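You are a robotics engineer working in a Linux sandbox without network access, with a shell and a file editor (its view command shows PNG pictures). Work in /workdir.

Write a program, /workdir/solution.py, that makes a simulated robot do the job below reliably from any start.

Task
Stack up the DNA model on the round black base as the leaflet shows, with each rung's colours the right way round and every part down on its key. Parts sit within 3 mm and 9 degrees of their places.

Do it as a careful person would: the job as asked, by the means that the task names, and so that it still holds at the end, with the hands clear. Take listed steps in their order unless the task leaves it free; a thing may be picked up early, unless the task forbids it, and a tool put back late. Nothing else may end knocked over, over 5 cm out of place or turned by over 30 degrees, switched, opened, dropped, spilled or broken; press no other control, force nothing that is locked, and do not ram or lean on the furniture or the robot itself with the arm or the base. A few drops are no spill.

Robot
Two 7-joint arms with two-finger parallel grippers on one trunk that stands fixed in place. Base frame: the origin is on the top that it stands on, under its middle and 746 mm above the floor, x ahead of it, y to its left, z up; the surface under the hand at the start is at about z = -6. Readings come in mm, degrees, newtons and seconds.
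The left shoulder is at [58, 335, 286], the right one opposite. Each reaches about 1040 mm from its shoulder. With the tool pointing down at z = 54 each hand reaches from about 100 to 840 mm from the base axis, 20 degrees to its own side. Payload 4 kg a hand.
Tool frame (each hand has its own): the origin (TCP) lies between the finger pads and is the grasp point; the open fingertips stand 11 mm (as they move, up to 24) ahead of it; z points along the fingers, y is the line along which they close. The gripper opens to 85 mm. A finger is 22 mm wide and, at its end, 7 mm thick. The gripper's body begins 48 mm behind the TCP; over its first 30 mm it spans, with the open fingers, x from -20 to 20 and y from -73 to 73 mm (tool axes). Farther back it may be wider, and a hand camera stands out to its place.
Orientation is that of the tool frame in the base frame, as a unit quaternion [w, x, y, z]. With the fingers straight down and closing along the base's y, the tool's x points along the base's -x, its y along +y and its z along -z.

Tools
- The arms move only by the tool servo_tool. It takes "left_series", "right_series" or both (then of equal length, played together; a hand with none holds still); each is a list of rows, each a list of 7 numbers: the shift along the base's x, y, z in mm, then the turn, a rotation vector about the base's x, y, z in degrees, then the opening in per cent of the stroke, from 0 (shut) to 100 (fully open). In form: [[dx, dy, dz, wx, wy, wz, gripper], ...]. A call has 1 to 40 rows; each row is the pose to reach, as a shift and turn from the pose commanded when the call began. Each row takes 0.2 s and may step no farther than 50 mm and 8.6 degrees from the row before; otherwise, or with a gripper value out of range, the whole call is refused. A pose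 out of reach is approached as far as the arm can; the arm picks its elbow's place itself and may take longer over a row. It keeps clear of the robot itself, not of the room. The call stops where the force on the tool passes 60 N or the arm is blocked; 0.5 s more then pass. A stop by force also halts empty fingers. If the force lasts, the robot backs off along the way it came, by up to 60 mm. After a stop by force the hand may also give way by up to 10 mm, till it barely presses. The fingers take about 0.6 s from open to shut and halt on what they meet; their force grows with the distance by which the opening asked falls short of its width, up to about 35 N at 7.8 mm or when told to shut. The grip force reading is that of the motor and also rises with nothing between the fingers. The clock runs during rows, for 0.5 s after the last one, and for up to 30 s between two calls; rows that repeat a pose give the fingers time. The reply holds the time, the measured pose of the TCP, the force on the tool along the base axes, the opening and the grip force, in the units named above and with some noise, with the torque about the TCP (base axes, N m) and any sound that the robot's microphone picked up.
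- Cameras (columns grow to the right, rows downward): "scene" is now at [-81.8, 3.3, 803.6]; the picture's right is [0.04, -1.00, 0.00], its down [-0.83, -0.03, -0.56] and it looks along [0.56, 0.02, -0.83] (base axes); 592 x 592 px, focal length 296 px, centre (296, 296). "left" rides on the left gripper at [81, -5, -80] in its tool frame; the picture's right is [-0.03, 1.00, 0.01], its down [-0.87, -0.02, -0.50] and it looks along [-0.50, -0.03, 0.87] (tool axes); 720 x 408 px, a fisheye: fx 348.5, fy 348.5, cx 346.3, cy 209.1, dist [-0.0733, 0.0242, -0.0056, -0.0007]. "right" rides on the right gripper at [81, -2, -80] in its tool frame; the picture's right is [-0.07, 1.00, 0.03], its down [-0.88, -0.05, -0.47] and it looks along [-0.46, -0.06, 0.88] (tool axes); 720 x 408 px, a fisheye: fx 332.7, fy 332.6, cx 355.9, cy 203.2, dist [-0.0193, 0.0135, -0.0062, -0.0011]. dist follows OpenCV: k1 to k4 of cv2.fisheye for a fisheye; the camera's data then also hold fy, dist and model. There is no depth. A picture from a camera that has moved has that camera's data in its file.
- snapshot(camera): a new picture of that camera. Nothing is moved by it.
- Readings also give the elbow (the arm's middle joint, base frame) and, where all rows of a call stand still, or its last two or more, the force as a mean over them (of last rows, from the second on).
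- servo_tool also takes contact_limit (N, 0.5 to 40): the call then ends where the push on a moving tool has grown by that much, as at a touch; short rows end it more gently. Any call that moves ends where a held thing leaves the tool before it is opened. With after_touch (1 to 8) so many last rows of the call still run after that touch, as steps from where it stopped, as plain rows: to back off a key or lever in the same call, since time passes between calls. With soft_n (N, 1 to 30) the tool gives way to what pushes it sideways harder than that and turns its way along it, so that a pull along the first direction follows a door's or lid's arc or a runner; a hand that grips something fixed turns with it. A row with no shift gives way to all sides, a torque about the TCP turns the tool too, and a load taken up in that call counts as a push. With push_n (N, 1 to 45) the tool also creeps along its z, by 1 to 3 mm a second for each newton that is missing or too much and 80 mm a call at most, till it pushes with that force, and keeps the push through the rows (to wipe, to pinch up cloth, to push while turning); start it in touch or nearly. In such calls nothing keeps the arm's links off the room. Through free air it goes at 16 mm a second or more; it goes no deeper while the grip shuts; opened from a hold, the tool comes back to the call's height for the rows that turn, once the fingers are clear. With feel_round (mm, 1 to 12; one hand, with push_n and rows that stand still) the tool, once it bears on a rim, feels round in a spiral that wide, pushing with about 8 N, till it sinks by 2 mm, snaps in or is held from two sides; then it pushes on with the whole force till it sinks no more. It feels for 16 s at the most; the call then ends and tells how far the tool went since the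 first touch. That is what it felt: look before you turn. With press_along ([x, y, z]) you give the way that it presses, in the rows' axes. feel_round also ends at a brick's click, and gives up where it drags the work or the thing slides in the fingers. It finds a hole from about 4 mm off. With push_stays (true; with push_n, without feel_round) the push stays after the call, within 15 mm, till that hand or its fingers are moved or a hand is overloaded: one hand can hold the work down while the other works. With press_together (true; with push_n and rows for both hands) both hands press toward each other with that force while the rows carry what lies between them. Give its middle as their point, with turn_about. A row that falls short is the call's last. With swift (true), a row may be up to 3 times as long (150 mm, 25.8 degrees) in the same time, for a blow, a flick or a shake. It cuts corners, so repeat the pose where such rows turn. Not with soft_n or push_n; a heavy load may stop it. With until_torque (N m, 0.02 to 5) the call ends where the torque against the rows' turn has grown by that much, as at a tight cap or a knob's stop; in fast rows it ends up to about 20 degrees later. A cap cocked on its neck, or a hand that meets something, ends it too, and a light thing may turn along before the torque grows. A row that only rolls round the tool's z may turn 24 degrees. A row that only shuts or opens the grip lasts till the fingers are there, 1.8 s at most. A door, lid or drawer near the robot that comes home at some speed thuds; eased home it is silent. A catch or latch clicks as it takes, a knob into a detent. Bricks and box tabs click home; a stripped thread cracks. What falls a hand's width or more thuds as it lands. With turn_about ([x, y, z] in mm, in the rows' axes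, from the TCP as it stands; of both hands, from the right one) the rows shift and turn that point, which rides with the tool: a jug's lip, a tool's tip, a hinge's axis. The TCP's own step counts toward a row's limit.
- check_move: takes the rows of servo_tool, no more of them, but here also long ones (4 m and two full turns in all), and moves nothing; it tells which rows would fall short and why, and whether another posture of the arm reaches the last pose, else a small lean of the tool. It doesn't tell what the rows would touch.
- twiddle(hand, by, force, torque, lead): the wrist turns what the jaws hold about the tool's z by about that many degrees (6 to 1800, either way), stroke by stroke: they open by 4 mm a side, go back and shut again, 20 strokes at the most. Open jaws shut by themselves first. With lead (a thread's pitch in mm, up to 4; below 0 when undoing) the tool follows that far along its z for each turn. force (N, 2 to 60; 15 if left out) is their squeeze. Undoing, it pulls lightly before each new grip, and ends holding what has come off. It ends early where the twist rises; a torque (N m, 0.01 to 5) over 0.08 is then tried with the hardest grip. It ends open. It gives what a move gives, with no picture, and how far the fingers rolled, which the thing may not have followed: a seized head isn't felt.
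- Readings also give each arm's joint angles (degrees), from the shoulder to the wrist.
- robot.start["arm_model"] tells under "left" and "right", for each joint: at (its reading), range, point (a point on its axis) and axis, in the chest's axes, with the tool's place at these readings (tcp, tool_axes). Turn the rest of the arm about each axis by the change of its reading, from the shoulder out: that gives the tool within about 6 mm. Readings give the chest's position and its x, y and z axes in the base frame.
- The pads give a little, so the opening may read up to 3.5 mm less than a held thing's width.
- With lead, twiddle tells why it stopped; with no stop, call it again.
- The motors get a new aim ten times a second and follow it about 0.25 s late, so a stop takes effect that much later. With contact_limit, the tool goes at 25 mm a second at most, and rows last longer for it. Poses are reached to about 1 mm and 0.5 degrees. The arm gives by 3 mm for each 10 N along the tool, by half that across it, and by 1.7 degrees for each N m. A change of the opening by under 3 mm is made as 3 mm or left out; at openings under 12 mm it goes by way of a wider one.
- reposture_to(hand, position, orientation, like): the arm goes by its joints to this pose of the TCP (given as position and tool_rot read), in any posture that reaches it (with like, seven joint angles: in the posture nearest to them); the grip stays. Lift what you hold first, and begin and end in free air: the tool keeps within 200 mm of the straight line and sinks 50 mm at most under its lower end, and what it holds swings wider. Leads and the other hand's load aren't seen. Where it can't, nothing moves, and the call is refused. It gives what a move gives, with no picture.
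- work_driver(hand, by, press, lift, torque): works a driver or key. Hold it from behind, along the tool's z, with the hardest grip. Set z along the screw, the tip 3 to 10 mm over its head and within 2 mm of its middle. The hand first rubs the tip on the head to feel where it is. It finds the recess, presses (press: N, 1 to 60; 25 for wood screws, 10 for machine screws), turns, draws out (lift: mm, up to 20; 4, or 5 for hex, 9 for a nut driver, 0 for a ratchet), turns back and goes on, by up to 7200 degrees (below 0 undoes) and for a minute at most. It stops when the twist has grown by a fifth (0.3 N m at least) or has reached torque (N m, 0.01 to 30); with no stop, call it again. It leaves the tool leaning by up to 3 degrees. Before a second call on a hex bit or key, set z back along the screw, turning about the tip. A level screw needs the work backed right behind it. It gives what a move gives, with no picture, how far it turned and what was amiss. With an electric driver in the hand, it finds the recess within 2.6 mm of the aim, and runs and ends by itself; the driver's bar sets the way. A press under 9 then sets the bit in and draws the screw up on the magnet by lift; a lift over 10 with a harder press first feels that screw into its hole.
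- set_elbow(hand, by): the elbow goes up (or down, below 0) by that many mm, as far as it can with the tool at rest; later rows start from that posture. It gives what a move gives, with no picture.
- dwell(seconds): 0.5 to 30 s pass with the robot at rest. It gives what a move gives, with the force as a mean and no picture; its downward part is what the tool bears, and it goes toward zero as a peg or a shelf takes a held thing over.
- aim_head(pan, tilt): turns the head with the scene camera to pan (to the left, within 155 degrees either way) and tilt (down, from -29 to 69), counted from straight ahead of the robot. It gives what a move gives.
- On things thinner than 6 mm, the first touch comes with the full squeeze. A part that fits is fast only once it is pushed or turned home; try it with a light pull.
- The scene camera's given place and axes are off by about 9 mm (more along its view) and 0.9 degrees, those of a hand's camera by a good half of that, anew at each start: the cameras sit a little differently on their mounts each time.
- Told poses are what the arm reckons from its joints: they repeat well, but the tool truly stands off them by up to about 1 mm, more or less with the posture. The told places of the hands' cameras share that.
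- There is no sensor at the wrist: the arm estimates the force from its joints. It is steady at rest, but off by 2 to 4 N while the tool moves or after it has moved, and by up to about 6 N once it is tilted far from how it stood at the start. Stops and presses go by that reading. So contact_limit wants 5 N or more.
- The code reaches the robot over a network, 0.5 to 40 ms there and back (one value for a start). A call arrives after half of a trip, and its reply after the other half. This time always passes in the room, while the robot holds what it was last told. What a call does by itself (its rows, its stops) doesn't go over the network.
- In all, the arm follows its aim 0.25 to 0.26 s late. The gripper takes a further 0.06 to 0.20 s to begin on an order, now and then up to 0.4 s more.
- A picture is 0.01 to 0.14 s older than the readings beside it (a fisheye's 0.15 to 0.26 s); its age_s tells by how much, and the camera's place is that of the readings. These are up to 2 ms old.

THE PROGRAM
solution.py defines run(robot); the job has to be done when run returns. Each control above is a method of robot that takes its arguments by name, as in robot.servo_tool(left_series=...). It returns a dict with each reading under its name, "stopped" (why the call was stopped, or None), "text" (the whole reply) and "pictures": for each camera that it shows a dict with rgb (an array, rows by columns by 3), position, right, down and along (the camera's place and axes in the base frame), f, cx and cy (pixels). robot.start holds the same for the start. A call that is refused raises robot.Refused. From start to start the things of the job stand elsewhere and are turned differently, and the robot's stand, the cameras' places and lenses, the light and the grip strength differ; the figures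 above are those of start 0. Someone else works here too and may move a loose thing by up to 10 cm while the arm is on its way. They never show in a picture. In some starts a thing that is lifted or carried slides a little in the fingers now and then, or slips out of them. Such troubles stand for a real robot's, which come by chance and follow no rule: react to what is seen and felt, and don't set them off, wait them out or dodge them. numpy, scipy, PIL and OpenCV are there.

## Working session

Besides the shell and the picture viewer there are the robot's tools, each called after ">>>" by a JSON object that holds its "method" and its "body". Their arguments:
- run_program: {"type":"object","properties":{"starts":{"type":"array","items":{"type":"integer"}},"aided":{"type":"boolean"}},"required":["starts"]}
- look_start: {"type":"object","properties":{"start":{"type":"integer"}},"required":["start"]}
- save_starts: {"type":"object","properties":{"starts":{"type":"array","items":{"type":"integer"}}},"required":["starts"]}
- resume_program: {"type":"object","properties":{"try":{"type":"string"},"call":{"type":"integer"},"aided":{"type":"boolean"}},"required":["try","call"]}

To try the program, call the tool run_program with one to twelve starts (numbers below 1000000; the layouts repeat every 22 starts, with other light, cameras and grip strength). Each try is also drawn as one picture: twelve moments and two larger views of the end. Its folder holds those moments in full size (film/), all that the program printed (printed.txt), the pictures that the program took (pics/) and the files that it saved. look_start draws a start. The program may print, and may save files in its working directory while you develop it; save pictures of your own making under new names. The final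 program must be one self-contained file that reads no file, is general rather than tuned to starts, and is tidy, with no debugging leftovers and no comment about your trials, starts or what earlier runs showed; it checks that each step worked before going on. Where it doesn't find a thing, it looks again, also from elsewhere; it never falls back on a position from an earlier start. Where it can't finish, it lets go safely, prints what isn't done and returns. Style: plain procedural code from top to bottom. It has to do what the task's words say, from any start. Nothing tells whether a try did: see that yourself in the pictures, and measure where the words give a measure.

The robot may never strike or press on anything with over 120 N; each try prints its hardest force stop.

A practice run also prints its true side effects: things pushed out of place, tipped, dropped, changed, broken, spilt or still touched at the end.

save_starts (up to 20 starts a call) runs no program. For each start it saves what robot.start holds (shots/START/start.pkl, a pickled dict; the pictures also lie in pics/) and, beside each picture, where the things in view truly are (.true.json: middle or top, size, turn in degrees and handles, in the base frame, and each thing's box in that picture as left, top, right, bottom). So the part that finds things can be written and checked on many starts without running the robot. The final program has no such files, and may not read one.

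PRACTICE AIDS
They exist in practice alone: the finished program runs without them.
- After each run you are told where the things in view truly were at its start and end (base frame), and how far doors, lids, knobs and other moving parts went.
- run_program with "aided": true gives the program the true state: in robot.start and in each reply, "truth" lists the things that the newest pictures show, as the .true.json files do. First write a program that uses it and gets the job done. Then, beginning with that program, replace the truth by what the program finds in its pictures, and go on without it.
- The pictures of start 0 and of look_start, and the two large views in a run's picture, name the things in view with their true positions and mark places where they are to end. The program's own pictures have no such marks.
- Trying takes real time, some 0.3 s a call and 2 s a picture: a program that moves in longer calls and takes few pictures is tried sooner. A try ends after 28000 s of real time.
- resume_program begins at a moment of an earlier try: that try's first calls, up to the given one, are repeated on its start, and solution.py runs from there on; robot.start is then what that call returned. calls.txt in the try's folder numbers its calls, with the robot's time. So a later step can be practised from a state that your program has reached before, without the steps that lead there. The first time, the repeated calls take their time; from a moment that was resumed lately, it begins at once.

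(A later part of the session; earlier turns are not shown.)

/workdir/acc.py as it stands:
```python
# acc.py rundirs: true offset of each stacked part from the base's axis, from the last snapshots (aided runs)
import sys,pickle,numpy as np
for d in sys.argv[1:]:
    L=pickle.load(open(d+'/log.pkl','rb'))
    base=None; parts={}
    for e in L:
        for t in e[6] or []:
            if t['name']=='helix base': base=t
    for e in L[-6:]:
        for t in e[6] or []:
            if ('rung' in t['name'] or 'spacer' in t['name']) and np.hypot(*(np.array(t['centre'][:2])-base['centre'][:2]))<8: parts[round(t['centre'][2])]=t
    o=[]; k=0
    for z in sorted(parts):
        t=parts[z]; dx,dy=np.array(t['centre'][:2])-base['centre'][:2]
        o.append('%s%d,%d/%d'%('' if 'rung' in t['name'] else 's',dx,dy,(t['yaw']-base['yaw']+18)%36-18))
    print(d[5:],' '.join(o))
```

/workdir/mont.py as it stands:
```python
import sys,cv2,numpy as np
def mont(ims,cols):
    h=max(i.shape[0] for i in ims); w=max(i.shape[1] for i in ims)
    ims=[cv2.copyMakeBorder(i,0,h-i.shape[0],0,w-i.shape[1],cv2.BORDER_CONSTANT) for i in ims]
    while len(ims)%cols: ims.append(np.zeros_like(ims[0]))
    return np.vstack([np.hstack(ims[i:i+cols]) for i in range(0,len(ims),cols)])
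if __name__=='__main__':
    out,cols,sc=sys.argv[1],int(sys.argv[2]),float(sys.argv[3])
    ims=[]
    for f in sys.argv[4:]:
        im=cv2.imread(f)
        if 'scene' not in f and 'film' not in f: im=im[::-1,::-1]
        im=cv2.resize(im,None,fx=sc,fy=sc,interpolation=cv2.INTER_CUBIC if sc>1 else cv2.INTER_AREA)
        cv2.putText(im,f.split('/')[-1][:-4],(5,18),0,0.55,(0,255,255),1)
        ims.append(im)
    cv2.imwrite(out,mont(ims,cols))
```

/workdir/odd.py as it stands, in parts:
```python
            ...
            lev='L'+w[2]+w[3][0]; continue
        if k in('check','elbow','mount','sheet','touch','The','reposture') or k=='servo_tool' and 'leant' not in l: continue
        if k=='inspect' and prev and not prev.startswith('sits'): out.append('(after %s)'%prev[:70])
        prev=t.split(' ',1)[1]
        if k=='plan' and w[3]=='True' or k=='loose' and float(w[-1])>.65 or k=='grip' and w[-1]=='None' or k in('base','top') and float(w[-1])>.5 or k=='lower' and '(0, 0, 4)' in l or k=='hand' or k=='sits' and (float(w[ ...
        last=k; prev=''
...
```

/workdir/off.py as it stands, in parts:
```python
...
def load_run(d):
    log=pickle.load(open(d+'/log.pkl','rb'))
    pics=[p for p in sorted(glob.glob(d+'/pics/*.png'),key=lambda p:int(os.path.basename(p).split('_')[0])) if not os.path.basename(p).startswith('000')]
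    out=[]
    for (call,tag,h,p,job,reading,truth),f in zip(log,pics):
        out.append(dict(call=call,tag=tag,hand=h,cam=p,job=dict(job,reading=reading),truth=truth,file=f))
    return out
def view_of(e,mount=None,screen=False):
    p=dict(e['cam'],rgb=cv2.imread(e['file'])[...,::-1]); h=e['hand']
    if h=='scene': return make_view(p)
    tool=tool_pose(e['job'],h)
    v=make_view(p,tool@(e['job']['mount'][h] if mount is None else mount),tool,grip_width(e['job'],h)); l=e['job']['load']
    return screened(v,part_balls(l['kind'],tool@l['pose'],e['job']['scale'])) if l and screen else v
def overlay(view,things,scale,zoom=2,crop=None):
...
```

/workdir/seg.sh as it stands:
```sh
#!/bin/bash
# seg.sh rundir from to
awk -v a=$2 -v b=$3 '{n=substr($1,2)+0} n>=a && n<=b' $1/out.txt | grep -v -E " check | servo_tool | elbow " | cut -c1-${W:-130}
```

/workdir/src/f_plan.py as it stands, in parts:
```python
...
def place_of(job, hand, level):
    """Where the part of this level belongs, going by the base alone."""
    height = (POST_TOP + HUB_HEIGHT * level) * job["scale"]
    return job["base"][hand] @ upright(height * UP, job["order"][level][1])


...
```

>>> {"method": "run_program", "body": {"starts": [10,18,20,44,101,102,103,105,109,111,115,118], "aided": true}}

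```text
start 10: the program ran to its end; ended at 669 s after 458 calls; force stops 0; side effects: none; picture: runs/014_start10/film.png
truly, at the start (base frame, mm): green and red rung middle [295.0, 229.0, 10.0], turned -177.0 degrees; helix spacer middle [148.0, -89.0, 0.0], turned 47.0 degrees; yellow and blue rung middle [305.0, -238.0, 10.0], turned -176.0 degrees; helix spacer middle [207.0, -155.0, 8.0], turned -167.0 degrees; yellow and blue rung middle [296.0, 301.0, 10.0], turned -1.0 degrees; helix spacer middle [208.0, -236.0, 8.0], turned -125.0 degrees; green and red rung middle [271.0, 360.0, 10.0], turned 2.0 degrees; helix spacer middle [217.0, -300.0, 8.0], turned 170.0 degrees; green and red rung middle [371.0, -329.0, 9.0], turned 143.0 degrees; helix spacer middle [179.0, 330.0, 8.0], turned 21.0 degrees; yellow and blue rung middle [304.0, -187.0, 10.0], turned 7.0 degrees; helix spacer middle [182.0, 279.0, 8.0], turned -15.0 degrees; green and red rung middle [300.0, -115.0, 10.0], turned 1.0 degrees; helix spacer middle [163.0, 239.0, 8.0], turned 28.0 degrees; yellow and blue rung middle [302.0, 173.0, 10.0], turned -2.0 degrees; helix base middle [274.0, 29.0, 10.0], turned -43.0 degrees
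truly, at the end (base frame, mm): green and red rung middle [274.0, 29.0, 88.0], turned -115.0 degrees; yellow and blue rung middle [273.0, 29.0, 69.0], turned -152.0 degrees; helix spacer middle [274.0, 29.0, 39.0], turned 173.0 degrees; yellow and blue rung middle [274.0, 29.0, 165.0], turned 29.0 degrees; green and red rung middle [274.0, 30.0, 107.0], turned -79.0 degrees; helix spacer middle [274.0, 30.0, 96.0], turned 101.0 degrees; green and red rung middle [273.0, 29.0, 146.0], turned 173.0 degrees; helix spacer middle [274.0, 29.0, 153.0], turned 29.0 degrees; yellow and blue rung middle [274.0, 29.0, 127.0], turned 137.0 degrees; helix spacer middle [274.0, 29.0, 134.0], turned -7.0 degrees; green and red rung middle [273.0, 29.0, 31.0], turned -44.0 degrees; helix spacer middle [274.0, 29.0, 115.0], turned -43.0 degrees; yellow and blue rung middle [274.0, 29.0, 50.0], turned -6.0 degrees
@458 The model is complete.

start 18: the program ran to its end; ended at 952 s after 596 calls; force stops 0; side effects: none; picture: runs/014_start18/film.png
truly, at the start (base frame, mm): green and red rung middle [324.0, -182.0, 8.0], turned -161.0 degrees; helix spacer middle [203.0, -211.0, 5.0], turned -158.0 degrees; yellow and blue rung middle [350.0, -304.0, 8.0], turned 34.0 degrees; helix spacer middle [237.0, -276.0, 6.0], turned -118.0 degrees; yellow and blue rung middle [312.0, 290.0, 8.0], turned 0.0 degrees; helix spacer middle [253.0, -329.0, 6.0], turned 39.0 degrees; green and red rung middle [339.0, 173.0, 8.0], turned -3.0 degrees; helix spacer middle [352.0, -367.0, 6.0], turned 51.0 degrees; green and red rung middle [502.0, -376.0, 0.0], turned 0.0 degrees; helix spacer middle [263.0, 343.0, -2.0], turned -31.0 degrees; yellow and blue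 rung middle [342.0, 239.0, 8.0], turned -167.0 degrees; helix spacer middle [439.0, 182.0, -2.0], turned -64.0 degrees; green and red rung middle [340.0, -240.0, 8.0], turned 12.0 degrees; helix spacer middle [219.0, 124.0, 5.0], turned 34.0 degrees; yellow and blue rung middle [346.0, 114.0, 8.0], turned -4.0 degrees; helix leaflet middle [596.0, -99.0, 123.0], turned -87.0 degrees
truly, at the end (base frame, mm): green and red rung middle [334.0, -39.0, 30.0], turned -74.0 degrees; yellow and blue rung middle [335.0, -40.0, 127.0], turned 110.0 degrees; yellow and blue rung middle [334.0, -39.0, 166.0], turned -1.0 degrees; green and red rung middle [334.0, -40.0, 108.0], turned -106.0 degrees; helix spacer middle [335.0, -39.0, 57.0], turned 179.0 degrees; green and red rung middle [334.0, -39.0, 147.0], turned 145.0 degrees; helix spacer middle [334.0, -39.0, 154.0], turned 179.0 degrees; yellow and blue rung middle [334.0, -40.0, 69.0], turned 180.0 degrees; green and red rung middle [335.0, -40.0, 88.0], turned -144.0 degrees; helix spacer middle [335.0, -39.0, 37.0], turned 142.0 degrees; yellow and blue rung middle [335.0, -39.0, 49.0], turned -37.0 degrees
@596 The model is complete.

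start 20: the program ran to its end; ended at 778 s after 511 calls; force stops 0; side effects: none; picture: runs/014_start20/film.png
truly, at the start (base frame, mm): green and red rung middle [329.0, 328.0, 13.0], turned 9.0 degrees; helix spacer middle [216.0, -4.0, 11.0], turned 23.0 degrees; yellow and blue rung middle [340.0, 402.0, 13.0], turned 175.0 degrees; helix spacer middle [194.0, -78.0, 11.0], turned 146.0 degrees; yellow and blue rung middle [300.0, 199.0, 13.0], turned -164.0 degrees; helix spacer middle [207.0, -206.0, 11.0], turned -163.0 degrees; green and red rung middle [305.0, 268.0, 13.0], turned 177.0 degrees; helix spacer middle [161.0, -174.0, 11.0], turned 28.0 degrees; green and red rung middle [310.0, -276.0, 11.0], turned 116.0 degrees; helix spacer middle [253.0, 401.0, 11.0], turned 89.0 degrees; yellow and blue rung middle [292.0, -98.0, 13.0], turned 0.0 degrees; helix spacer middle [207.0, 339.0, 11.0], turned -6.0 degrees; green and red rung middle [300.0, -20.0, 13.0], turned 172.0 degrees; helix spacer middle [229.0, 295.0, 11.0], turned -72.0 degrees; yellow and blue rung middle [244.0, -160.0, 13.0], turned -3.0 degrees; helix leaflet middle [544.0, 34.0, 128.0], turned -90.0 degrees
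truly, at the end (base frame, mm): green and red rung middle [239.0, 90.0, 109.0], turned -149.0 degrees; yellow and blue rung middle [238.0, 90.0, 166.0], turned -39.0 degrees; yellow and blue rung middle [239.0, 90.0, 53.0], turned -77.0 degrees; green and red rung middle [238.0, 90.0, 147.0], turned 104.0 degrees; green and red rung middle [239.0, 90.0, 90.0], turned 176.0 degrees; helix spacer middle [238.0, 90.0, 154.0], turned -40.0 degrees; yellow and blue rung middle [239.0, 90.0, 72.0], turned 140.0 degrees; helix spacer middle [238.0, 90.0, 135.0], turned -76.0 degrees; green and red rung middle [239.0, 90.0, 34.0], turned -113.0 degrees; helix spacer middle [239.0, 90.0, 116.0], turned -113.0 degrees; yellow and blue rung middle [239.0, 90.0, 128.0], turned 68.0 degrees
@511 The model is complete.

start 44: the program ran to its end; ended at 818 s after 532 calls; force stops 0; side effects: none; picture: runs/014_start44/film.png
truly, at the start (base frame, mm): green and red rung middle [318.0, -273.0, 12.0], turned -9.0 degrees; helix spacer middle [186.0, -123.0, 9.0], turned 35.0 degrees; yellow and blue rung middle [313.0, -142.0, 12.0], turned 6.0 degrees; helix spacer middle [223.0, -305.0, 9.0], turned 51.0 degrees; yellow and blue rung middle [271.0, 281.0, 12.0], turned 179.0 degrees; helix spacer middle [211.0, -252.0, 9.0], turned 9.0 degrees; green and red rung middle [282.0, 161.0, 12.0], turned 12.0 degrees; helix spacer middle [208.0, -342.0, 9.0], turned 24.0 degrees; green and red rung middle [324.0, -357.0, 12.0], turned 157.0 degrees; helix spacer middle [187.0, 339.0, 9.0], turned -157.0 degrees; yellow and blue rung middle [305.0, -200.0, 12.0], turned 1.0 degrees; helix spacer middle [154.0, 283.0, 9.0], turned -165.0 degrees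; green and red rung middle [280.0, 228.0, 12.0], turned 176.0 degrees; helix spacer middle [176.0, 227.0, 9.0], turned -92.0 degrees; yellow and blue rung middle [318.0, 395.0, 11.0], turned -106.0 degrees; helix leaflet middle [561.0, 148.0, 126.0], turned -99.0 degrees
truly, at the end (base frame, mm): green and red rung middle [267.0, -1.0, 111.0], turned -147.0 degrees; yellow and blue rung middle [266.0, -1.0, 53.0], turned -76.0 degrees; yellow and blue rung middle [267.0, -2.0, 130.0], turned 68.0 degrees; green and red rung middle [267.0, -2.0, 33.0], turned -112.0 degrees; green and red rung middle [267.0, -2.0, 150.0], turned 104.0 degrees; helix spacer middle [267.0, -2.0, 138.0], turned -76.0 degrees; yellow and blue rung middle [267.0, -1.0, 72.0], turned 141.0 degrees; helix spacer middle [267.0, -1.0, 157.0], turned -40.0 degrees; green and red rung middle [267.0, -2.0, 91.0], turned 177.0 degrees; yellow and blue rung middle [266.0, -1.0, 169.0], turned -41.0 degrees
@532 The model is complete.

start 101: the program ran to its end; ended at 788 s after 530 calls; force stops 0; side effects: none; picture: runs/014_start101/film.png
truly, at the start (base frame, mm): green and red rung middle [283.0, -243.0, 14.0], turned -8.0 degrees; helix spacer middle [181.0, -97.0, 12.0], turned 36.0 degrees; yellow and blue rung middle [309.0, -96.0, 14.0], turned -7.0 degrees; helix spacer middle [210.0, -160.0, 12.0], turned -160.0 degrees; yellow and blue rung middle [302.0, 294.0, 14.0], turned -12.0 degrees; helix spacer middle [192.0, -221.0, 12.0], turned -51.0 degrees; green and red rung middle [287.0, 166.0, 14.0], turned 164.0 degrees; helix spacer middle [162.0, -301.0, 12.0], turned -16.0 degrees; green and red rung middle [365.0, -331.0, 11.0],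 turned -9.0 degrees; helix spacer middle [219.0, 356.0, 12.0], turned 91.0 degrees; yellow and blue rung middle [295.0, 228.0, 14.0], turned -9.0 degrees; helix spacer middle [285.0, 365.0, 12.0], turned 84.0 degrees; green and red rung middle [291.0, -193.0, 14.0], turned -10.0 degrees; helix spacer middle [421.0, 186.0, 4.0], turned -26.0 degrees; yellow and blue rung middle [361.0, 373.0, 14.0], turned -127.0 degrees; helix leaflet middle [595.0, 35.0, 129.0], turned -79.0 degrees
truly, at the end (base frame, mm): green and red rung middle [254.0, 32.0, 119.0], turned -129.0 degrees; yellow and blue rung middle [255.0, 31.0, 58.0], turned -57.0 degrees; yellow and blue rung middle [254.0, 31.0, 181.0], turned -21.0 degrees; helix spacer middle [254.0, 32.0, 107.0], turned -129.0 degrees; green and red rung middle [255.0, 31.0, 38.0], turned -94.0 degrees; helix spacer middle [254.0, 31.0, 168.0], turned -20.0 degrees; green and red rung middle [254.0, 31.0, 160.0], turned 125.0 degrees; yellow and blue rung middle [254.0, 32.0, 140.0], turned 89.0 degrees; green and red rung middle [254.0, 32.0, 99.0], turned -166.0 degrees; helix spacer middle [254.0, 32.0, 86.0], turned -166.0 degrees; yellow and blue rung middle [254.0, 32.0, 78.0], turned 158.0 degrees
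@530 The model is complete.

start 102: the program ran to its end; ended at 1254 s after 806 calls; force stops 0; side effects: double helix spacer on the floor; picture: runs/014_start102/film.png
truly, at the start (base frame, mm): green and red rung middle [302.0, 346.0, 14.0], turned -5.0 degrees; helix spacer middle [127.0, -15.0, 3.0], turned 52.0 degrees; yellow and blue rung middle [274.0, -86.0, 14.0], turned 176.0 degrees; helix spacer middle [196.0, -65.0, 11.0], turned -108.0 degrees; yellow and blue rung middle [282.0, 217.0, 14.0], turned -2.0 degrees; helix spacer middle [171.0, -152.0, 11.0], turned -82.0 degrees; green and red rung middle [287.0, 280.0, 14.0], turned 158.0 degrees; helix spacer middle [155.0, -244.0, 8.0], turned -97.0 degrees; green and red rung middle [278.0, -139.0, 14.0], turned 179.0 degrees; helix spacer middle [224.0, 418.0, 11.0], turned 50.0 degrees; yellow and blue rung middle [256.0, -220.0, 14.0], turned -170.0 degrees; helix spacer middle [184.0, 338.0, 11.0], turned -149.0 degrees; green and red rung middle [292.0, -22.0, 14.0], turned -24.0 degrees; helix spacer middle [205.0, 288.0, 11.0], turned -78.0 degrees; yellow and blue rung middle [343.0, 449.0, 10.0], turned 39.0 degrees; helix leaflet middle [587.0, 113.0, 127.0], turned -87.0 degrees
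truly, at the end (base frame, mm): green and red rung middle [236.0, 93.0, 153.0], turned 116.0 degrees; yellow and blue rung middle [237.0, 93.0, 133.0], turned 79.0 degrees; helix spacer middle [237.0, 93.0, 42.0], turned 121.0 degrees; yellow and blue rung middle [237.0, 93.0, 54.0], turned -59.0 degrees; helix spacer middle [237.0, 93.0, 62.0], turned 157.0 degrees; green and red rung middle [236.0, 93.0, 113.0], turned -134.0 degrees; green and red rung middle [237.0, 93.0, 94.0], turned -166.0 degrees; yellow and blue rung middle [237.0, 93.0, 74.0], turned 157.0 degrees; green and red rung middle [237.0, 93.0, 35.0], turned -95.0 degrees; yellow and blue rung middle [343.0, 449.0, 10.0], turned 39.0 degrees
@806 Not done: the next part could not be found, taken or seated. The model has 13 of its 15 parts.

start 103: the program ran to its end; ended at 770 s after 496 calls; force stops 0; side effects: none; picture: runs/014_start103/film.png
truly, at the start (base frame, mm): green and red rung middle [285.0, 304.0, 11.0], turned 180.0 degrees; helix spacer middle [204.0, -118.0, 9.0], turned 133.0 degrees; yellow and blue rung middle [287.0, -340.0, 11.0], turned 151.0 degrees; helix spacer middle [198.0, -191.0, 9.0], turned 13.0 degrees; yellow and blue rung middle [286.0, 239.0, 11.0], turned 3.0 degrees; helix spacer middle [401.0, -186.0, 1.0], turned -78.0 degrees; green and red rung middle [299.0, 176.0, 11.0], turned 3.0 degrees; helix spacer middle [177.0, -277.0, 9.0], turned 93.0 degrees; green and red rung middle [303.0, -129.0, 11.0], turned 178.0 degrees; helix spacer middle [152.0, 382.0, 9.0], turned -76.0 degrees; yellow and blue rung middle [299.0, -183.0, 11.0], turned -17.0 degrees; helix spacer middle [163.0, 312.0, 9.0], turned 95.0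 degrees; green and red rung middle [310.0, -243.0, 11.0], turned 2.0 degrees; helix spacer middle [426.0, 318.0, 1.0], turned -122.0 degrees; yellow and blue rung middle [304.0, 394.0, 11.0], turned -146.0 degrees; helix leaflet middle [556.0, -98.0, 125.0], turned -95.0 degrees
truly, at the end (base frame, mm): green and red rung middle [296.0, 9.0, 147.0], turned 151.0 degrees; yellow and blue rung middle [296.0, 8.0, 167.0], turned 6.0 degrees; yellow and blue rung middle [296.0, 9.0, 51.0], turned -29.0 degrees; green and red rung middle [296.0, 8.0, 90.0], turned -138.0 degrees; green and red rung middle [296.0, 9.0, 32.0], turned -66.0 degrees; helix spacer middle [296.0, 9.0, 155.0], turned 7.0 degrees; yellow and blue rung middle [296.0, 9.0, 70.0], turned -174.0 degrees; helix spacer middle [296.0, 9.0, 135.0], turned 151.0 degrees; green and red rung middle [296.0, 9.0, 109.0], turned -102.0 degrees; yellow and blue rung middle [296.0, 9.0, 128.0], turned 115.0 degrees
@496 The model is complete.

start 105: the program ran to its end; ended at 831 s after 545 calls; force stops 0; side effects: none; picture: runs/014_start105/film.png
truly, at the start (base frame, mm): green and red rung middle [327.0, 391.0, 11.0], turned 1.0 degrees; helix spacer middle [204.0, 25.0, 9.0], turned -167.0 degrees; yellow and blue rung middle [345.0, 276.0, 11.0], turned -161.0 degrees; helix spacer middle [189.0, -24.0, 9.0], turned -41.0 degrees; yellow and blue rung middle [330.0, 329.0, 11.0], turned -158.0 degrees; helix spacer middle [149.0, -118.0, 9.0], turned 62.0 degrees; green and red rung middle [283.0, -59.0, 11.0], turned -19.0 degrees; helix spacer middle [151.0, -245.0, 0.0], turned -109.0 degrees; green and red rung middle [266.0, -125.0, 11.0], turned -173.0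 degrees; helix spacer middle [186.0, 444.0, 9.0], turned -23.0 degrees; yellow and blue rung middle [243.0, -187.0, 11.0], turned -1.0 degrees; helix spacer middle [191.0, 366.0, 9.0], turned -88.0 degrees; green and red rung middle [303.0, 11.0, 11.0], turned -16.0 degrees; helix spacer middle [225.0, 327.0, 9.0], turned -125.0 degrees; yellow and blue rung middle [403.0, 480.0, 3.0], turned -81.0 degrees; helix leaflet middle [584.0, 144.0, 124.0], turned -104.0 degrees
truly, at the end (base frame, mm): green and red rung middle [262.0, 122.0, 158.0], turned 64.0 degrees; yellow and blue rung middle [262.0, 122.0, 137.0], turned 28.0 degrees; yellow and blue rung middle [262.0, 122.0, 75.0], turned 100.0 degrees; green and red rung middle [262.0, 122.0, 116.0], turned 172.0 degrees; helix spacer middle [262.0, 122.0, 124.0], turned 28.0 degrees; green and red rung middle [262.0, 122.0, 96.0], turned 136.0 degrees; helix spacer middle [262.0, 122.0, 166.0], turned -80.0 degrees; yellow and blue rung middle [262.0, 122.0, 55.0], turned -116.0 degrees; helix spacer middle [262.0, 122.0, 145.0], turned 64.0 degrees; green and red rung middle [262.0, 122.0, 34.0], turned -152.0 degrees; helix spacer middle [262.0, 123.0, 104.0], turned 173.0 degrees; yellow and blue rung middle [262.0, 121.0, 179.0], turned -80.0 degrees
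@545 The model is complete.

start 109: the program ran to its end; ended at 848 s after 535 calls; force stops 0; side effects: none; picture: runs/014_start109/film.png
truly, at the start (base frame, mm): green and red rung middle [276.0, 367.0, 17.0], turned 7.0 degrees; helix spacer middle [183.0, -33.0, 15.0], turned -174.0 degrees; yellow and blue rung middle [275.0, -21.0, 17.0], turned -164.0 degrees; helix spacer middle [188.0, -93.0, 15.0], turned -112.0 degrees; yellow and blue rung middle [286.0, 247.0, 17.0], turned -174.0 degrees; helix spacer middle [185.0, -165.0, 15.0], turned 3.0 degrees; green and red rung middle [302.0, 319.0, 17.0], turned 6.0 degrees; helix spacer middle [196.0, -216.0, 15.0], turned 106.0 degrees; green and red rung middle [372.0, -240.0, 13.0], turned 165.0 degrees; helix spacer middle [162.0, 433.0, 15.0], turned -160.0 degrees; yellow and blue rung middle [311.0, 426.0, 17.0], turned 5.0 degrees; helix spacer middle [194.0, 382.0, 15.0], turned 45.0 degrees; green and red rung middle [279.0, -106.0, 17.0], turned 9.0 degrees; helix spacer middle [173.0, 304.0, 15.0], turned -175.0 degrees; yellow and blue rung middle [271.0, -160.0, 17.0], turned 12.0 degrees; helix base middle [220.0, 97.0, 16.0], turned -72.0 degrees
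truly, at the end (base frame, mm): green and red rung middle [221.0, 97.0, 159.0], turned 145.0 degrees; yellow and blue rung middle [221.0, 97.0, 59.0], turned -35.0 degrees; yellow and blue rung middle [220.0, 97.0, 139.0], turned 108.0 degrees; green and red rung middle [220.0, 97.0, 99.0], turned -144.0 degrees; green and red rung middle [220.0, 97.0, 119.0], turned -109.0 degrees; helix spacer middle [221.0, 97.0, 167.0], turned -179.0 degrees; yellow and blue rung middle [221.0, 97.0, 179.0], turned 1.0 degrees; helix spacer middle [221.0, 97.0, 147.0], turned -36.0 degrees; green and red rung middle [220.0, 97.0, 39.0], turned -73.0 degrees; helix spacer middle [220.0, 97.0, 127.0], turned -73.0 degrees; yellow and blue rung middle [221.0, 97.0, 79.0], turned 180.0 degrees
@535 The model is complete.

start 111: the program ran to its end; ended at 695 s after 463 calls; force stops 0; side effects: none; picture: runs/014_start111/film.png
truly, at the start (base frame, mm): green and red rung middle [307.0, 275.0, 9.0], turned -14.0 degrees; helix spacer middle [148.0, -88.0, 7.0], turned 154.0 degrees; yellow and blue rung middle [282.0, -213.0, 9.0], turned -11.0 degrees; helix spacer middle [364.0, -259.0, 0.0], turned 27.0 degrees; yellow and blue rung middle [280.0, 221.0, 9.0], turned 169.0 degrees; helix spacer middle [177.0, -345.0, 0.0], turned 119.0 degrees; green and red rung middle [298.0, 149.0, 9.0], turned -166.0 degrees; helix spacer middle [176.0, -185.0, 7.0], turned 116.0 degrees; green and red rung middle [316.0, -348.0, 2.0], turned 26.0 degrees; helix spacer middle [184.0, 334.0, 7.0], turned 59.0 degrees; yellow and blue rung middle [273.0, -157.0, 9.0], turned -1.0 degrees; helix spacer middle [225.0, 337.0, 7.0], turned -176.0 degrees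; green and red rung middle [276.0, -100.0, 9.0], turned 174.0 degrees; helix spacer middle [192.0, 235.0, 7.0], turned 171.0 degrees; yellow and blue rung middle [351.0, 381.0, 2.0], turned 150.0 degrees; helix leaflet middle [506.0, -62.0, 124.0], turned -92.0 degrees
truly, at the end (base frame, mm): green and red rung middle [262.0, 23.0, 109.0], turned -157.0 degrees; yellow and blue rung middle [261.0, 23.0, 128.0], turned 61.0 degrees; yellow and blue rung middle [262.0, 23.0, 51.0], turned -82.0 degrees; helix spacer middle [262.0, 23.0, 155.0], turned -48.0 degrees; green and red rung middle [261.0, 23.0, 89.0], turned 168.0 degrees; green and red rung middle [262.0, 23.0, 148.0], turned 95.0 degrees; helix spacer middle [262.0, 23.0, 136.0], turned 96.0 degrees; yellow and blue rung middle [261.0, 23.0, 70.0], turned 132.0 degrees; helix spacer middle [262.0, 23.0, 116.0], turned -120.0 degrees; green and red rung middle [261.0, 23.0, 31.0], turned -119.0 degrees; yellow and blue rung middle [262.0, 23.0, 167.0], turned -47.0 degrees
@463 The model is complete.

start 115: the program ran to its end; ended at 752 s after 488 calls; force stops 0; side effects: none; picture: runs/014_start115/film.png
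truly, at the start (base frame, mm): green and red rung middle [257.0, 298.0, 11.0], turned -1.0 degrees; helix spacer middle [158.0, -58.0, 2.0], turned -98.0 degrees; yellow and blue rung middle [287.0, 202.0, 11.0], turned -4.0 degrees; helix spacer middle [224.0, -206.0, 9.0], turned 177.0 degrees; yellow and blue rung middle [302.0, -217.0, 11.0], turned 176.0 degrees; helix spacer middle [210.0, -325.0, 2.0], turned -68.0 degrees; green and red rung middle [318.0, -107.0, 11.0], turned -179.0 degrees; helix spacer middle [185.0, -284.0, 9.0], turned 156.0 degrees; green and red rung middle [310.0, -163.0, 11.0], turned 167.0 degrees; helix spacer middle [164.0, 303.0, 9.0], turned 132.0 degrees; yellow and blue rung middle [292.0, -265.0, 11.0], turned -6.0 degrees; helix spacer middle [386.0, 324.0, 2.0], turned -71.0 degrees; green and red rung middle [291.0, 251.0, 11.0], turned -179.0 degrees; helix spacer middle [184.0, 241.0, 9.0], turned -62.0 degrees; yellow and blue rung middle [338.0, 421.0, 4.0], turned -45.0 degrees; helix leaflet middle [560.0, -5.0, 127.0], turned -87.0 degrees
truly, at the end (base frame, mm): green and red rung middle [289.0, 22.0, 143.0], turned 159.0 degrees; yellow and blue rung middle [289.0, 22.0, 125.0], turned 124.0 degrees; helix spacer middle [289.0, 22.0, 151.0], turned -165.0 degrees; yellow and blue rung middle [289.0, 22.0, 69.0], turned -164.0 degrees; helix spacer middle [289.0, 22.0, 113.0], turned -56.0 degrees; green and red rung middle [290.0, 22.0, 32.0], turned -57.0 degrees; green and red rung middle [289.0, 22.0, 88.0], turned -128.0 degrees; helix spacer middle [289.0, 22.0, 132.0], turned 160.0 degrees; yellow and blue rung middle [290.0, 22.0, 50.0], turned -20.0 degrees; helix spacer middle [290.0, 22.0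, 39.0], turned 159.0 degrees; green and red rung middle [289.0, 22.0, 106.0], turned -92.0 degrees; yellow and blue rung middle [289.0, 22.0, 162.0], turned 16.0 degrees
@488 The model is complete.

start 118: the program ran to its end; ended at 776 s after 515 calls; force stops 0; side effects: none; picture: runs/014_start118/film.png
truly, at the start (base frame, mm): green and red rung middle [367.0, -205.0, 11.0], turned -1.0 degrees; helix spacer middle [249.0, -60.0, 6.0], turned 178.0 degrees; yellow and blue rung middle [375.0, 354.0, 11.0], turned -10.0 degrees; helix spacer middle [230.0, 318.0, 9.0], turned -150.0 degrees; yellow and blue rung middle [375.0, -139.0, 11.0], turned 170.0 degrees; helix spacer middle [269.0, 238.0, 9.0], turned -26.0 degrees; green and red rung middle [332.0, -280.0, 11.0], turned 0.0 degrees; helix spacer middle [459.0, -147.0, 1.0], turned -141.0 degrees; green and red rung middle [346.0, -330.0, 7.0], turned -140.0 degrees; helix spacer middle [245.0, -95.0, 9.0], turned 93.0 degrees; yellow and blue rung middle [356.0, 310.0, 11.0], turned -10.0 degrees; helix spacer middle [468.0, 203.0, 1.0], turned -103.0 degrees; green and red rung middle [367.0, 253.0, 11.0], turned -19.0 degrees; helix spacer middle [248.0, -273.0, 9.0], turned -64.0 degrees; yellow and blue rung middle [456.0, 412.0, 4.0], turned 8.0 degrees; left helix board middle [316.0, -181.0, -3.0], turned -90.0 degrees
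truly, at the end (base frame, mm): green and red rung middle [339.0, 33.0, 91.0], turned -151.0 degrees; helix spacer middle [338.0, 33.0, 157.0], turned -7.0 degrees; yellow and blue rung middle [338.0, 33.0, 169.0], turned -7.0 degrees; helix spacer middle [338.0, 32.0, 137.0], turned 139.0 degrees; yellow and blue rung middle [338.0, 33.0, 72.0], turned 173.0 degrees; green and red rung middle [339.0, 32.0, 149.0], turned 138.0 degrees; helix spacer middle [339.0, 33.0, 79.0], turned -151.0 degrees; green and red rung middle [338.0, 33.0, 111.0], turned -113.0 degrees; yellow and blue rung middle [338.0, 32.0, 130.0], turned 104.0 degrees; green and red rung middle [338.0, 33.0, 33.0], turned -79.0 degrees; yellow and blue rung middle [339.0, 33.0, 52.0], turned -42.0 degrees
@515 The model is complete.
```

```bash
cd /workdir; rm -rf src_bak_014; cp -r src src_bak_014; sed -i "s/if k in('check','elbow','mount','sheet','touch','The','reposture')/if k in('check','elbow','mount','sheet','touch','The','reposture','risk')/; s/float(w\[-1\])>.62 or last=='inspect' and float(w\[-1\])<.4/float(w[-1])>.55 or last=='inspect' and float(w[-1])<.5/; s/in('base','top') and float(w\[-1\])>.5/in('base','top') and float(w[-1])>.43/" odd.py; python3 odd.py runs/014_*; python3 acc.py runs/014_* | awk '{printf "%s: ", $1; for(i=NF-4;i<=NF;i++) printf "%s ", $i; print ""}'
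```

```text
014_start10 @235 SLID green -1.6 | @373 D103/0 | insp0.65
014_start101 @299 ! left [0.5 -0.2 0.1 -0. 0.1 -0.1] stopped in row 5 (left hand): the held thing left the tool;  | L9s  SLIPPED | @299 LOST spacer [286. 364. 50.] 1.3 [285. 365. 30.] [254. 31.] | insp0.89 | @409 D103/0 | @453 ! left [-70.2 -265.6 -145.6 -0.1 -0.4 4.6] stopped in row 3 (left hand): the held thing left th | L13s  SLIPPED | @453 LOST spacer [175. -263. 70.] 2.6 [165. -301. 30.] [254. 31.] | insp0.88 | insp0.76
014_start102 @110 SLID spacer -1.2 | @204 ! right [-0.5 55.8 -2.1 0.9 -1.3 -27.9] stopped in row 11 (right hand): the held thing left the | L5s  SLIPPED | @204 LOST spacer [208. 160. 127.] 4.2 [206. 287. 29.] [236. 93.] | insp0.76 | @227 survey 0 9 True | @246 survey 1 9 True | @263 survey 2 9 True | @350 base [0.3 -0.19 0. 0.42] 0.39 | @366 D170/24 | @431 D187/24 | @492 NOPLAN | insp0.78 | @513 survey 0 1 True | @530 survey 1 1 True | @549 survey 2 1 True | @549 NOPLAN | insp0.54 | @553 sits [0.22 -3.6 6.79 -13.81 3.36 -0.36] 0.31 0.33 | @553 VERDICT 11 False | insp0.8 | @574 survey 0 1 True | @586 servo_tool ['the right upper arm leant on something, up to 65 N', 'stopped in row 4 (right hand | @586 ! right [0. -2.6 -4.1 -1.1 0.4 -0.5] stopped in row 4 (right hand): the arm was blocked (upper  | @587 reposture_to ['the right upper arm leant on something, up to 10 N'] | @599 survey 1 1 True | @616 survey 2 1 True | @616 NOPLAN | insp0.71 | @637 survey 0 1 True | @657 survey 1 1 True | @674 survey 2 1 True | @674 NOPLAN | insp0.6 | @678 sits [-3.69 -0.46 4.56 -6.09 10.24 1.01] 0.27 0.33 | @678 VERDICT 11 False | insp0.8 | @699 survey 0 1 True | @711 servo_tool ['the right upper arm leant on something, up to 61 N', 'stopped in row 4 (right hand | @711 ! right [0.1 -3. -4.1 -1.1 0.3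 -0.5] stopped in row 4 (right hand): the arm was blocked (upper  | @712 reposture_to ['the right upper arm leant on something, up to 16 N'] | @724 survey 1 1 True | @741 survey 2 2 False | @747 loose spacer right [164.1 289.2 -10.] 76.3 tilt 22.1 0.39 | insp0.76 | @768 survey 0 1 True | @786 survey 1 1 True | @805 survey 2 1 True | @806 Not done: the next part could not be found, taken or seated. The model has 13 of its 15 parts.
014_start103 @392 ! right [9.6 -25.9 9.4 -5. 1.1 -11.3] None [50.8, 69.0, -60.2, 59.1, 37.1, 64.0, 43.8] | @395 ! right [13.9 -18.2 9.3 -1.6 0.5 -3.1] None [58.3, 61.8, -33.2, 57.2, 6.7, 59.7, 69.6] | insp0.86 | @399 sits [0.16 -0.03 -0.86 0.02 -0.02 -12.63] 0.82 0.51 | @426 D304/30 | insp0.87
014_start105 @346 top spacer [0.09 0.01 -0.28 -1.29] 0.39 | @346 NOSEAT | insp0.88 | @451 D148/18 | @454 WIDTH 0.0 26.0 | insp0.84 | @508 DK171/0 | insp0.72
014_start109 @276 D104/0 | @392 D209/30 | @415 top spacer [0.05 0.6 -0.13 1.86] 0.37 | @415 NOSEAT | insp0.74 | @472 D162/24 | insp0.78
014_start111 @424 DK174/0 | insp0.65
014_start115 @135 SLID blue -1.8 | @233 top spacer [-0.05 0.06 0.13 1.97] 0.43 | @383 top spacer [-1. 0.37 -0. -0.77] 0.37 | @383 NOSEAT | insp0.73 | insp0.73
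014_start118 @87 SLID green -1.4 | @233 top spacer [0.03 -0.63 0.16 0.44] 0.36 | @233 NOSEAT | insp0.84 | @314 D113/0 | @453 loose spacer left [248.7 -64.3 0.4] -1.9 tilt 30.3 0.63 | @454 D169/30 | insp0.65
014_start18 @133 SLID blue -5.6 | @181 SLID blue -1.6 | @302 ! left [-93.9 -172. -96.1 -0.2 -0.2 107.8] stopped in row 6 (left hand): the held thing left th | L9s  SLIPPED | @302 LOST spacer [262. -233. 67.] 2.9 [237. -276. 24.] [334. -40.] | insp0.84 | @366 SLID blue -2.6 | @366 SLID blue -3.0 | L10b @366 hand [-1.99 -1.52 -2.97 -0.58] 0.67 20.4 SLIPPED | insp0.6 | @398 VERDICT 9 False | insp0.81 | @486 ! right [-0.3 -0.1 2.6 -0.1 0.1 0.3] stopped in row 2 (right hand): the held thing left the too | @486 NOT IN | @487 LOST green [333. -38. 174.] 11.3 [502. -375. 15.] [333. -39.] | insp0.6 | insp0.56 | @591 VERDICT 14 False | insp0.64
014_start20 @104 WIDTH 0.0 23.8 | insp0.87 | @263 D133/6 | insp0.63
014_start44 @85 SLID green -2.2 | @91 SLID green -2.9 | @103 loose spacer left [185.3 -121.1 6.] 88.1 tilt 23.8 0.2 | insp0.86 | @171 SLID blue -2.1 | @267 SLID green -4.9 | @435 ! right [-73.8 229.9 -137.2 2.6 -2.6 -106.9] stopped in row 4 (right hand): the held thing left | L13s  SLIPPED | @435 LOST spacer [167. 244. 71.] 2.7 [156. 281. 29.] [267. -2.] | insp0.74 | @491 D127/0 | @519 SLID blue -3.1 | insp0.74
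014_start10: 1,0/2 s1,0/2 0,0/2 s1,0/2 1,0/2 
014_start101: 0,1/3 s0,1/4 0,0/3 s0,0/2 0,0/1 
014_start102: -1,0/-1 s0,0/-2 0,0/-4 s-1,0/-4 -1,0/-3 
014_start103: 0,0/1 s0,0/1 0,0/1 s0,0/1 0,-1/0 
014_start105: 1,0/0 s1,0/0 1,0/0 s1,0/0 1,-1/0 
014_start109: 0,0/1 s1,0/1 1,0/2 s1,0/2 1,0/2 
014_start111: 0,0/0 s1,0/-1 1,0/-2 s1,0/-1 1,0/0 
014_start115: -1,0/0 s-1,0/0 -1,0/-1 s-1,0/-1 -1,0/0 
014_start118: 0,-1/4 s0,-1/3 1,-1/2 s0,0/1 0,0/1 
014_start18: 1,-1/4 s0,-1/3 0,0/3 s0,0/1 0,0/1 
014_start20: 0,0/0 s-1,0/0 -1,0/0 s-1,0/0 -1,0/1 
014_start44: 0,0/1 s0,0/1 0,0/1 s0,1/1 -1,1/0 
```

```bash
cd /workdir && cat > show5.py <<'E'
# show5.py run:call ... : stereo pair ending at the call with the top counted part at its ideal place
from off import *
import sys
ims=[]
for a in sys.argv[1:]:
    d,c=a.split(':'); L=load_run('runs/'+d); i=[k for k,e in enumerate(L) if e['call']==int(c)][0]
    job=L[i]['job']; h=L[i]['hand']; n=job['level']-1; p=place_of(job,h,n)
    for e in L[i-1:i+1]:
        ims.append(overlay(view_of(e,screen=True),[(job['order'][n][0],p)],job['scale'],1.5,(p[:3,3],130)))
cv2.imwrite('v/a.png',mont(ims,4))
E
python3 show5.py 014_start102:553 014_start18:398 014_start18:591 014_start105:346 014_start109:415 014_start118:233; ./seg.sh runs/014_start18 394 403 | cut -c1-400; ./seg.sh runs/014_start18 587 596 | cut -c1-400;  ./seg.sh runs/014_start102 549 600 | cut -c1-260
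```

```text
@398   inspect right [-2.48 -1.47 -0.   -2.83] 0.6
@398   sits [-2.38 -3.17 -0.32 -0.18  3.04  0.75] 0.76 0.25
@398   sits [ 2.39  2.09 -0.29 -0.14  0.26 -0.26] 0.31 0.76
@398   VERDICT 9 False
@402   inspect right [ 2.07  1.68 -0.02  0.28] 0.81
@402   sits [ 1.43  1.9   6.03  1.9   1.87 -2.47] 0.82 0.19
@402   sits [ 2.    0.63 -0.01  0.15  0.26 -0.32] 0.55 0.8
@587   sits [ 1.04  0.67  0.07  0.18 -0.65 -2.26] 0.21 0.89
@591   inspect right [-1.63 -3.34  0.   -0.14] 0.56
@591   sits [ 2.37  3.76 -0.81 -0.07 -0.22  1.58] 0.18 0.93
@591   VERDICT 14 False
@595   inspect right [ 1.81  3.14 -0.    0.78] 0.64
@595   sits [ 0.06  0.53 -1.36  0.18  0.06  0.68] 0.52 0.89
@596 The model is complete.
@549    survey 2 1 True
@549 LEVEL 13 spacer 852.6
@549   NOPLAN
@553   inspect left [-1.64  3.38  0.    3.58] 0.54
@553   sits [-4.95  2.53  2.98 16.81 18.22 43.39] 0.82 0.33
@553   sits [  0.22  -3.6    6.79 -13.81   3.36  -0.36] 0.31 0.33
@553   sits [ 0.47 -2.09  8.32  2.3   0.2  27.99] 0.26 0.82
@553   VERDICT 11 False
@557   inspect left [ 1.54 -3.84 -0.02 -4.07] 0.8
@557   sits [ -1.93   1.41   3.59 -25.86   5.52 -83.67] 0.72 0.39
@557   sits [-0.26  0.62 -1.39  0.26  0.12 -3.42] 0.37 0.9
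@574    survey 0 1 True
@581    risk right 100 [ 69.  38.  12.   2.  13.  25.  36.  47.  58.  69. 127. 150. 175. 201. 223. 237.]
@583    reposture right [ -82.   11. -125.  132.   11.   55.  -50.] [55.0, -407.1, 700.0] -> [-120.    8. -156.  132.    4.   55. 
@585    risk right 29 [ 60.  94. 131. 168. 201. 227.   4.   0.   8.  17.  25.  37.  49.  62.  75.  90.]
@586    ! right [ 0.  -2.6 -4.1 -1.1  0.4 -0.5] stopped in row 4 (right hand): the arm was blocked (upper arm on something outside
@587    reposture_to ['the right upper arm leant on something, up to 10 N']
@587    reposture right [-124.   17. -139.  137.   14.   57.  -25.] [-18.1, -418.0, 690.0] -> [-139.   16. -149.  137.    9.   57.
@587    risk right 7 [ 35.  67. 104. 142. 180. 212. 236.   2.  10.  19.  28.  40.  53.  67.  82. 104.]
@589    reposture right [-138.   16. -149.  137.   10.   57.  -16.] [-33.0, -390.0, 692.0] -> [-141.   15. -150.  137.    9.   57.
@591    reposture right [-157.  -16. -134.   48.  -20.   96.   13.] [162.1, -268.1, 690.1] -> [ 0. 10.  1. 58. -1. 87.  1.] [135.1
@599    survey 1 1 True
```

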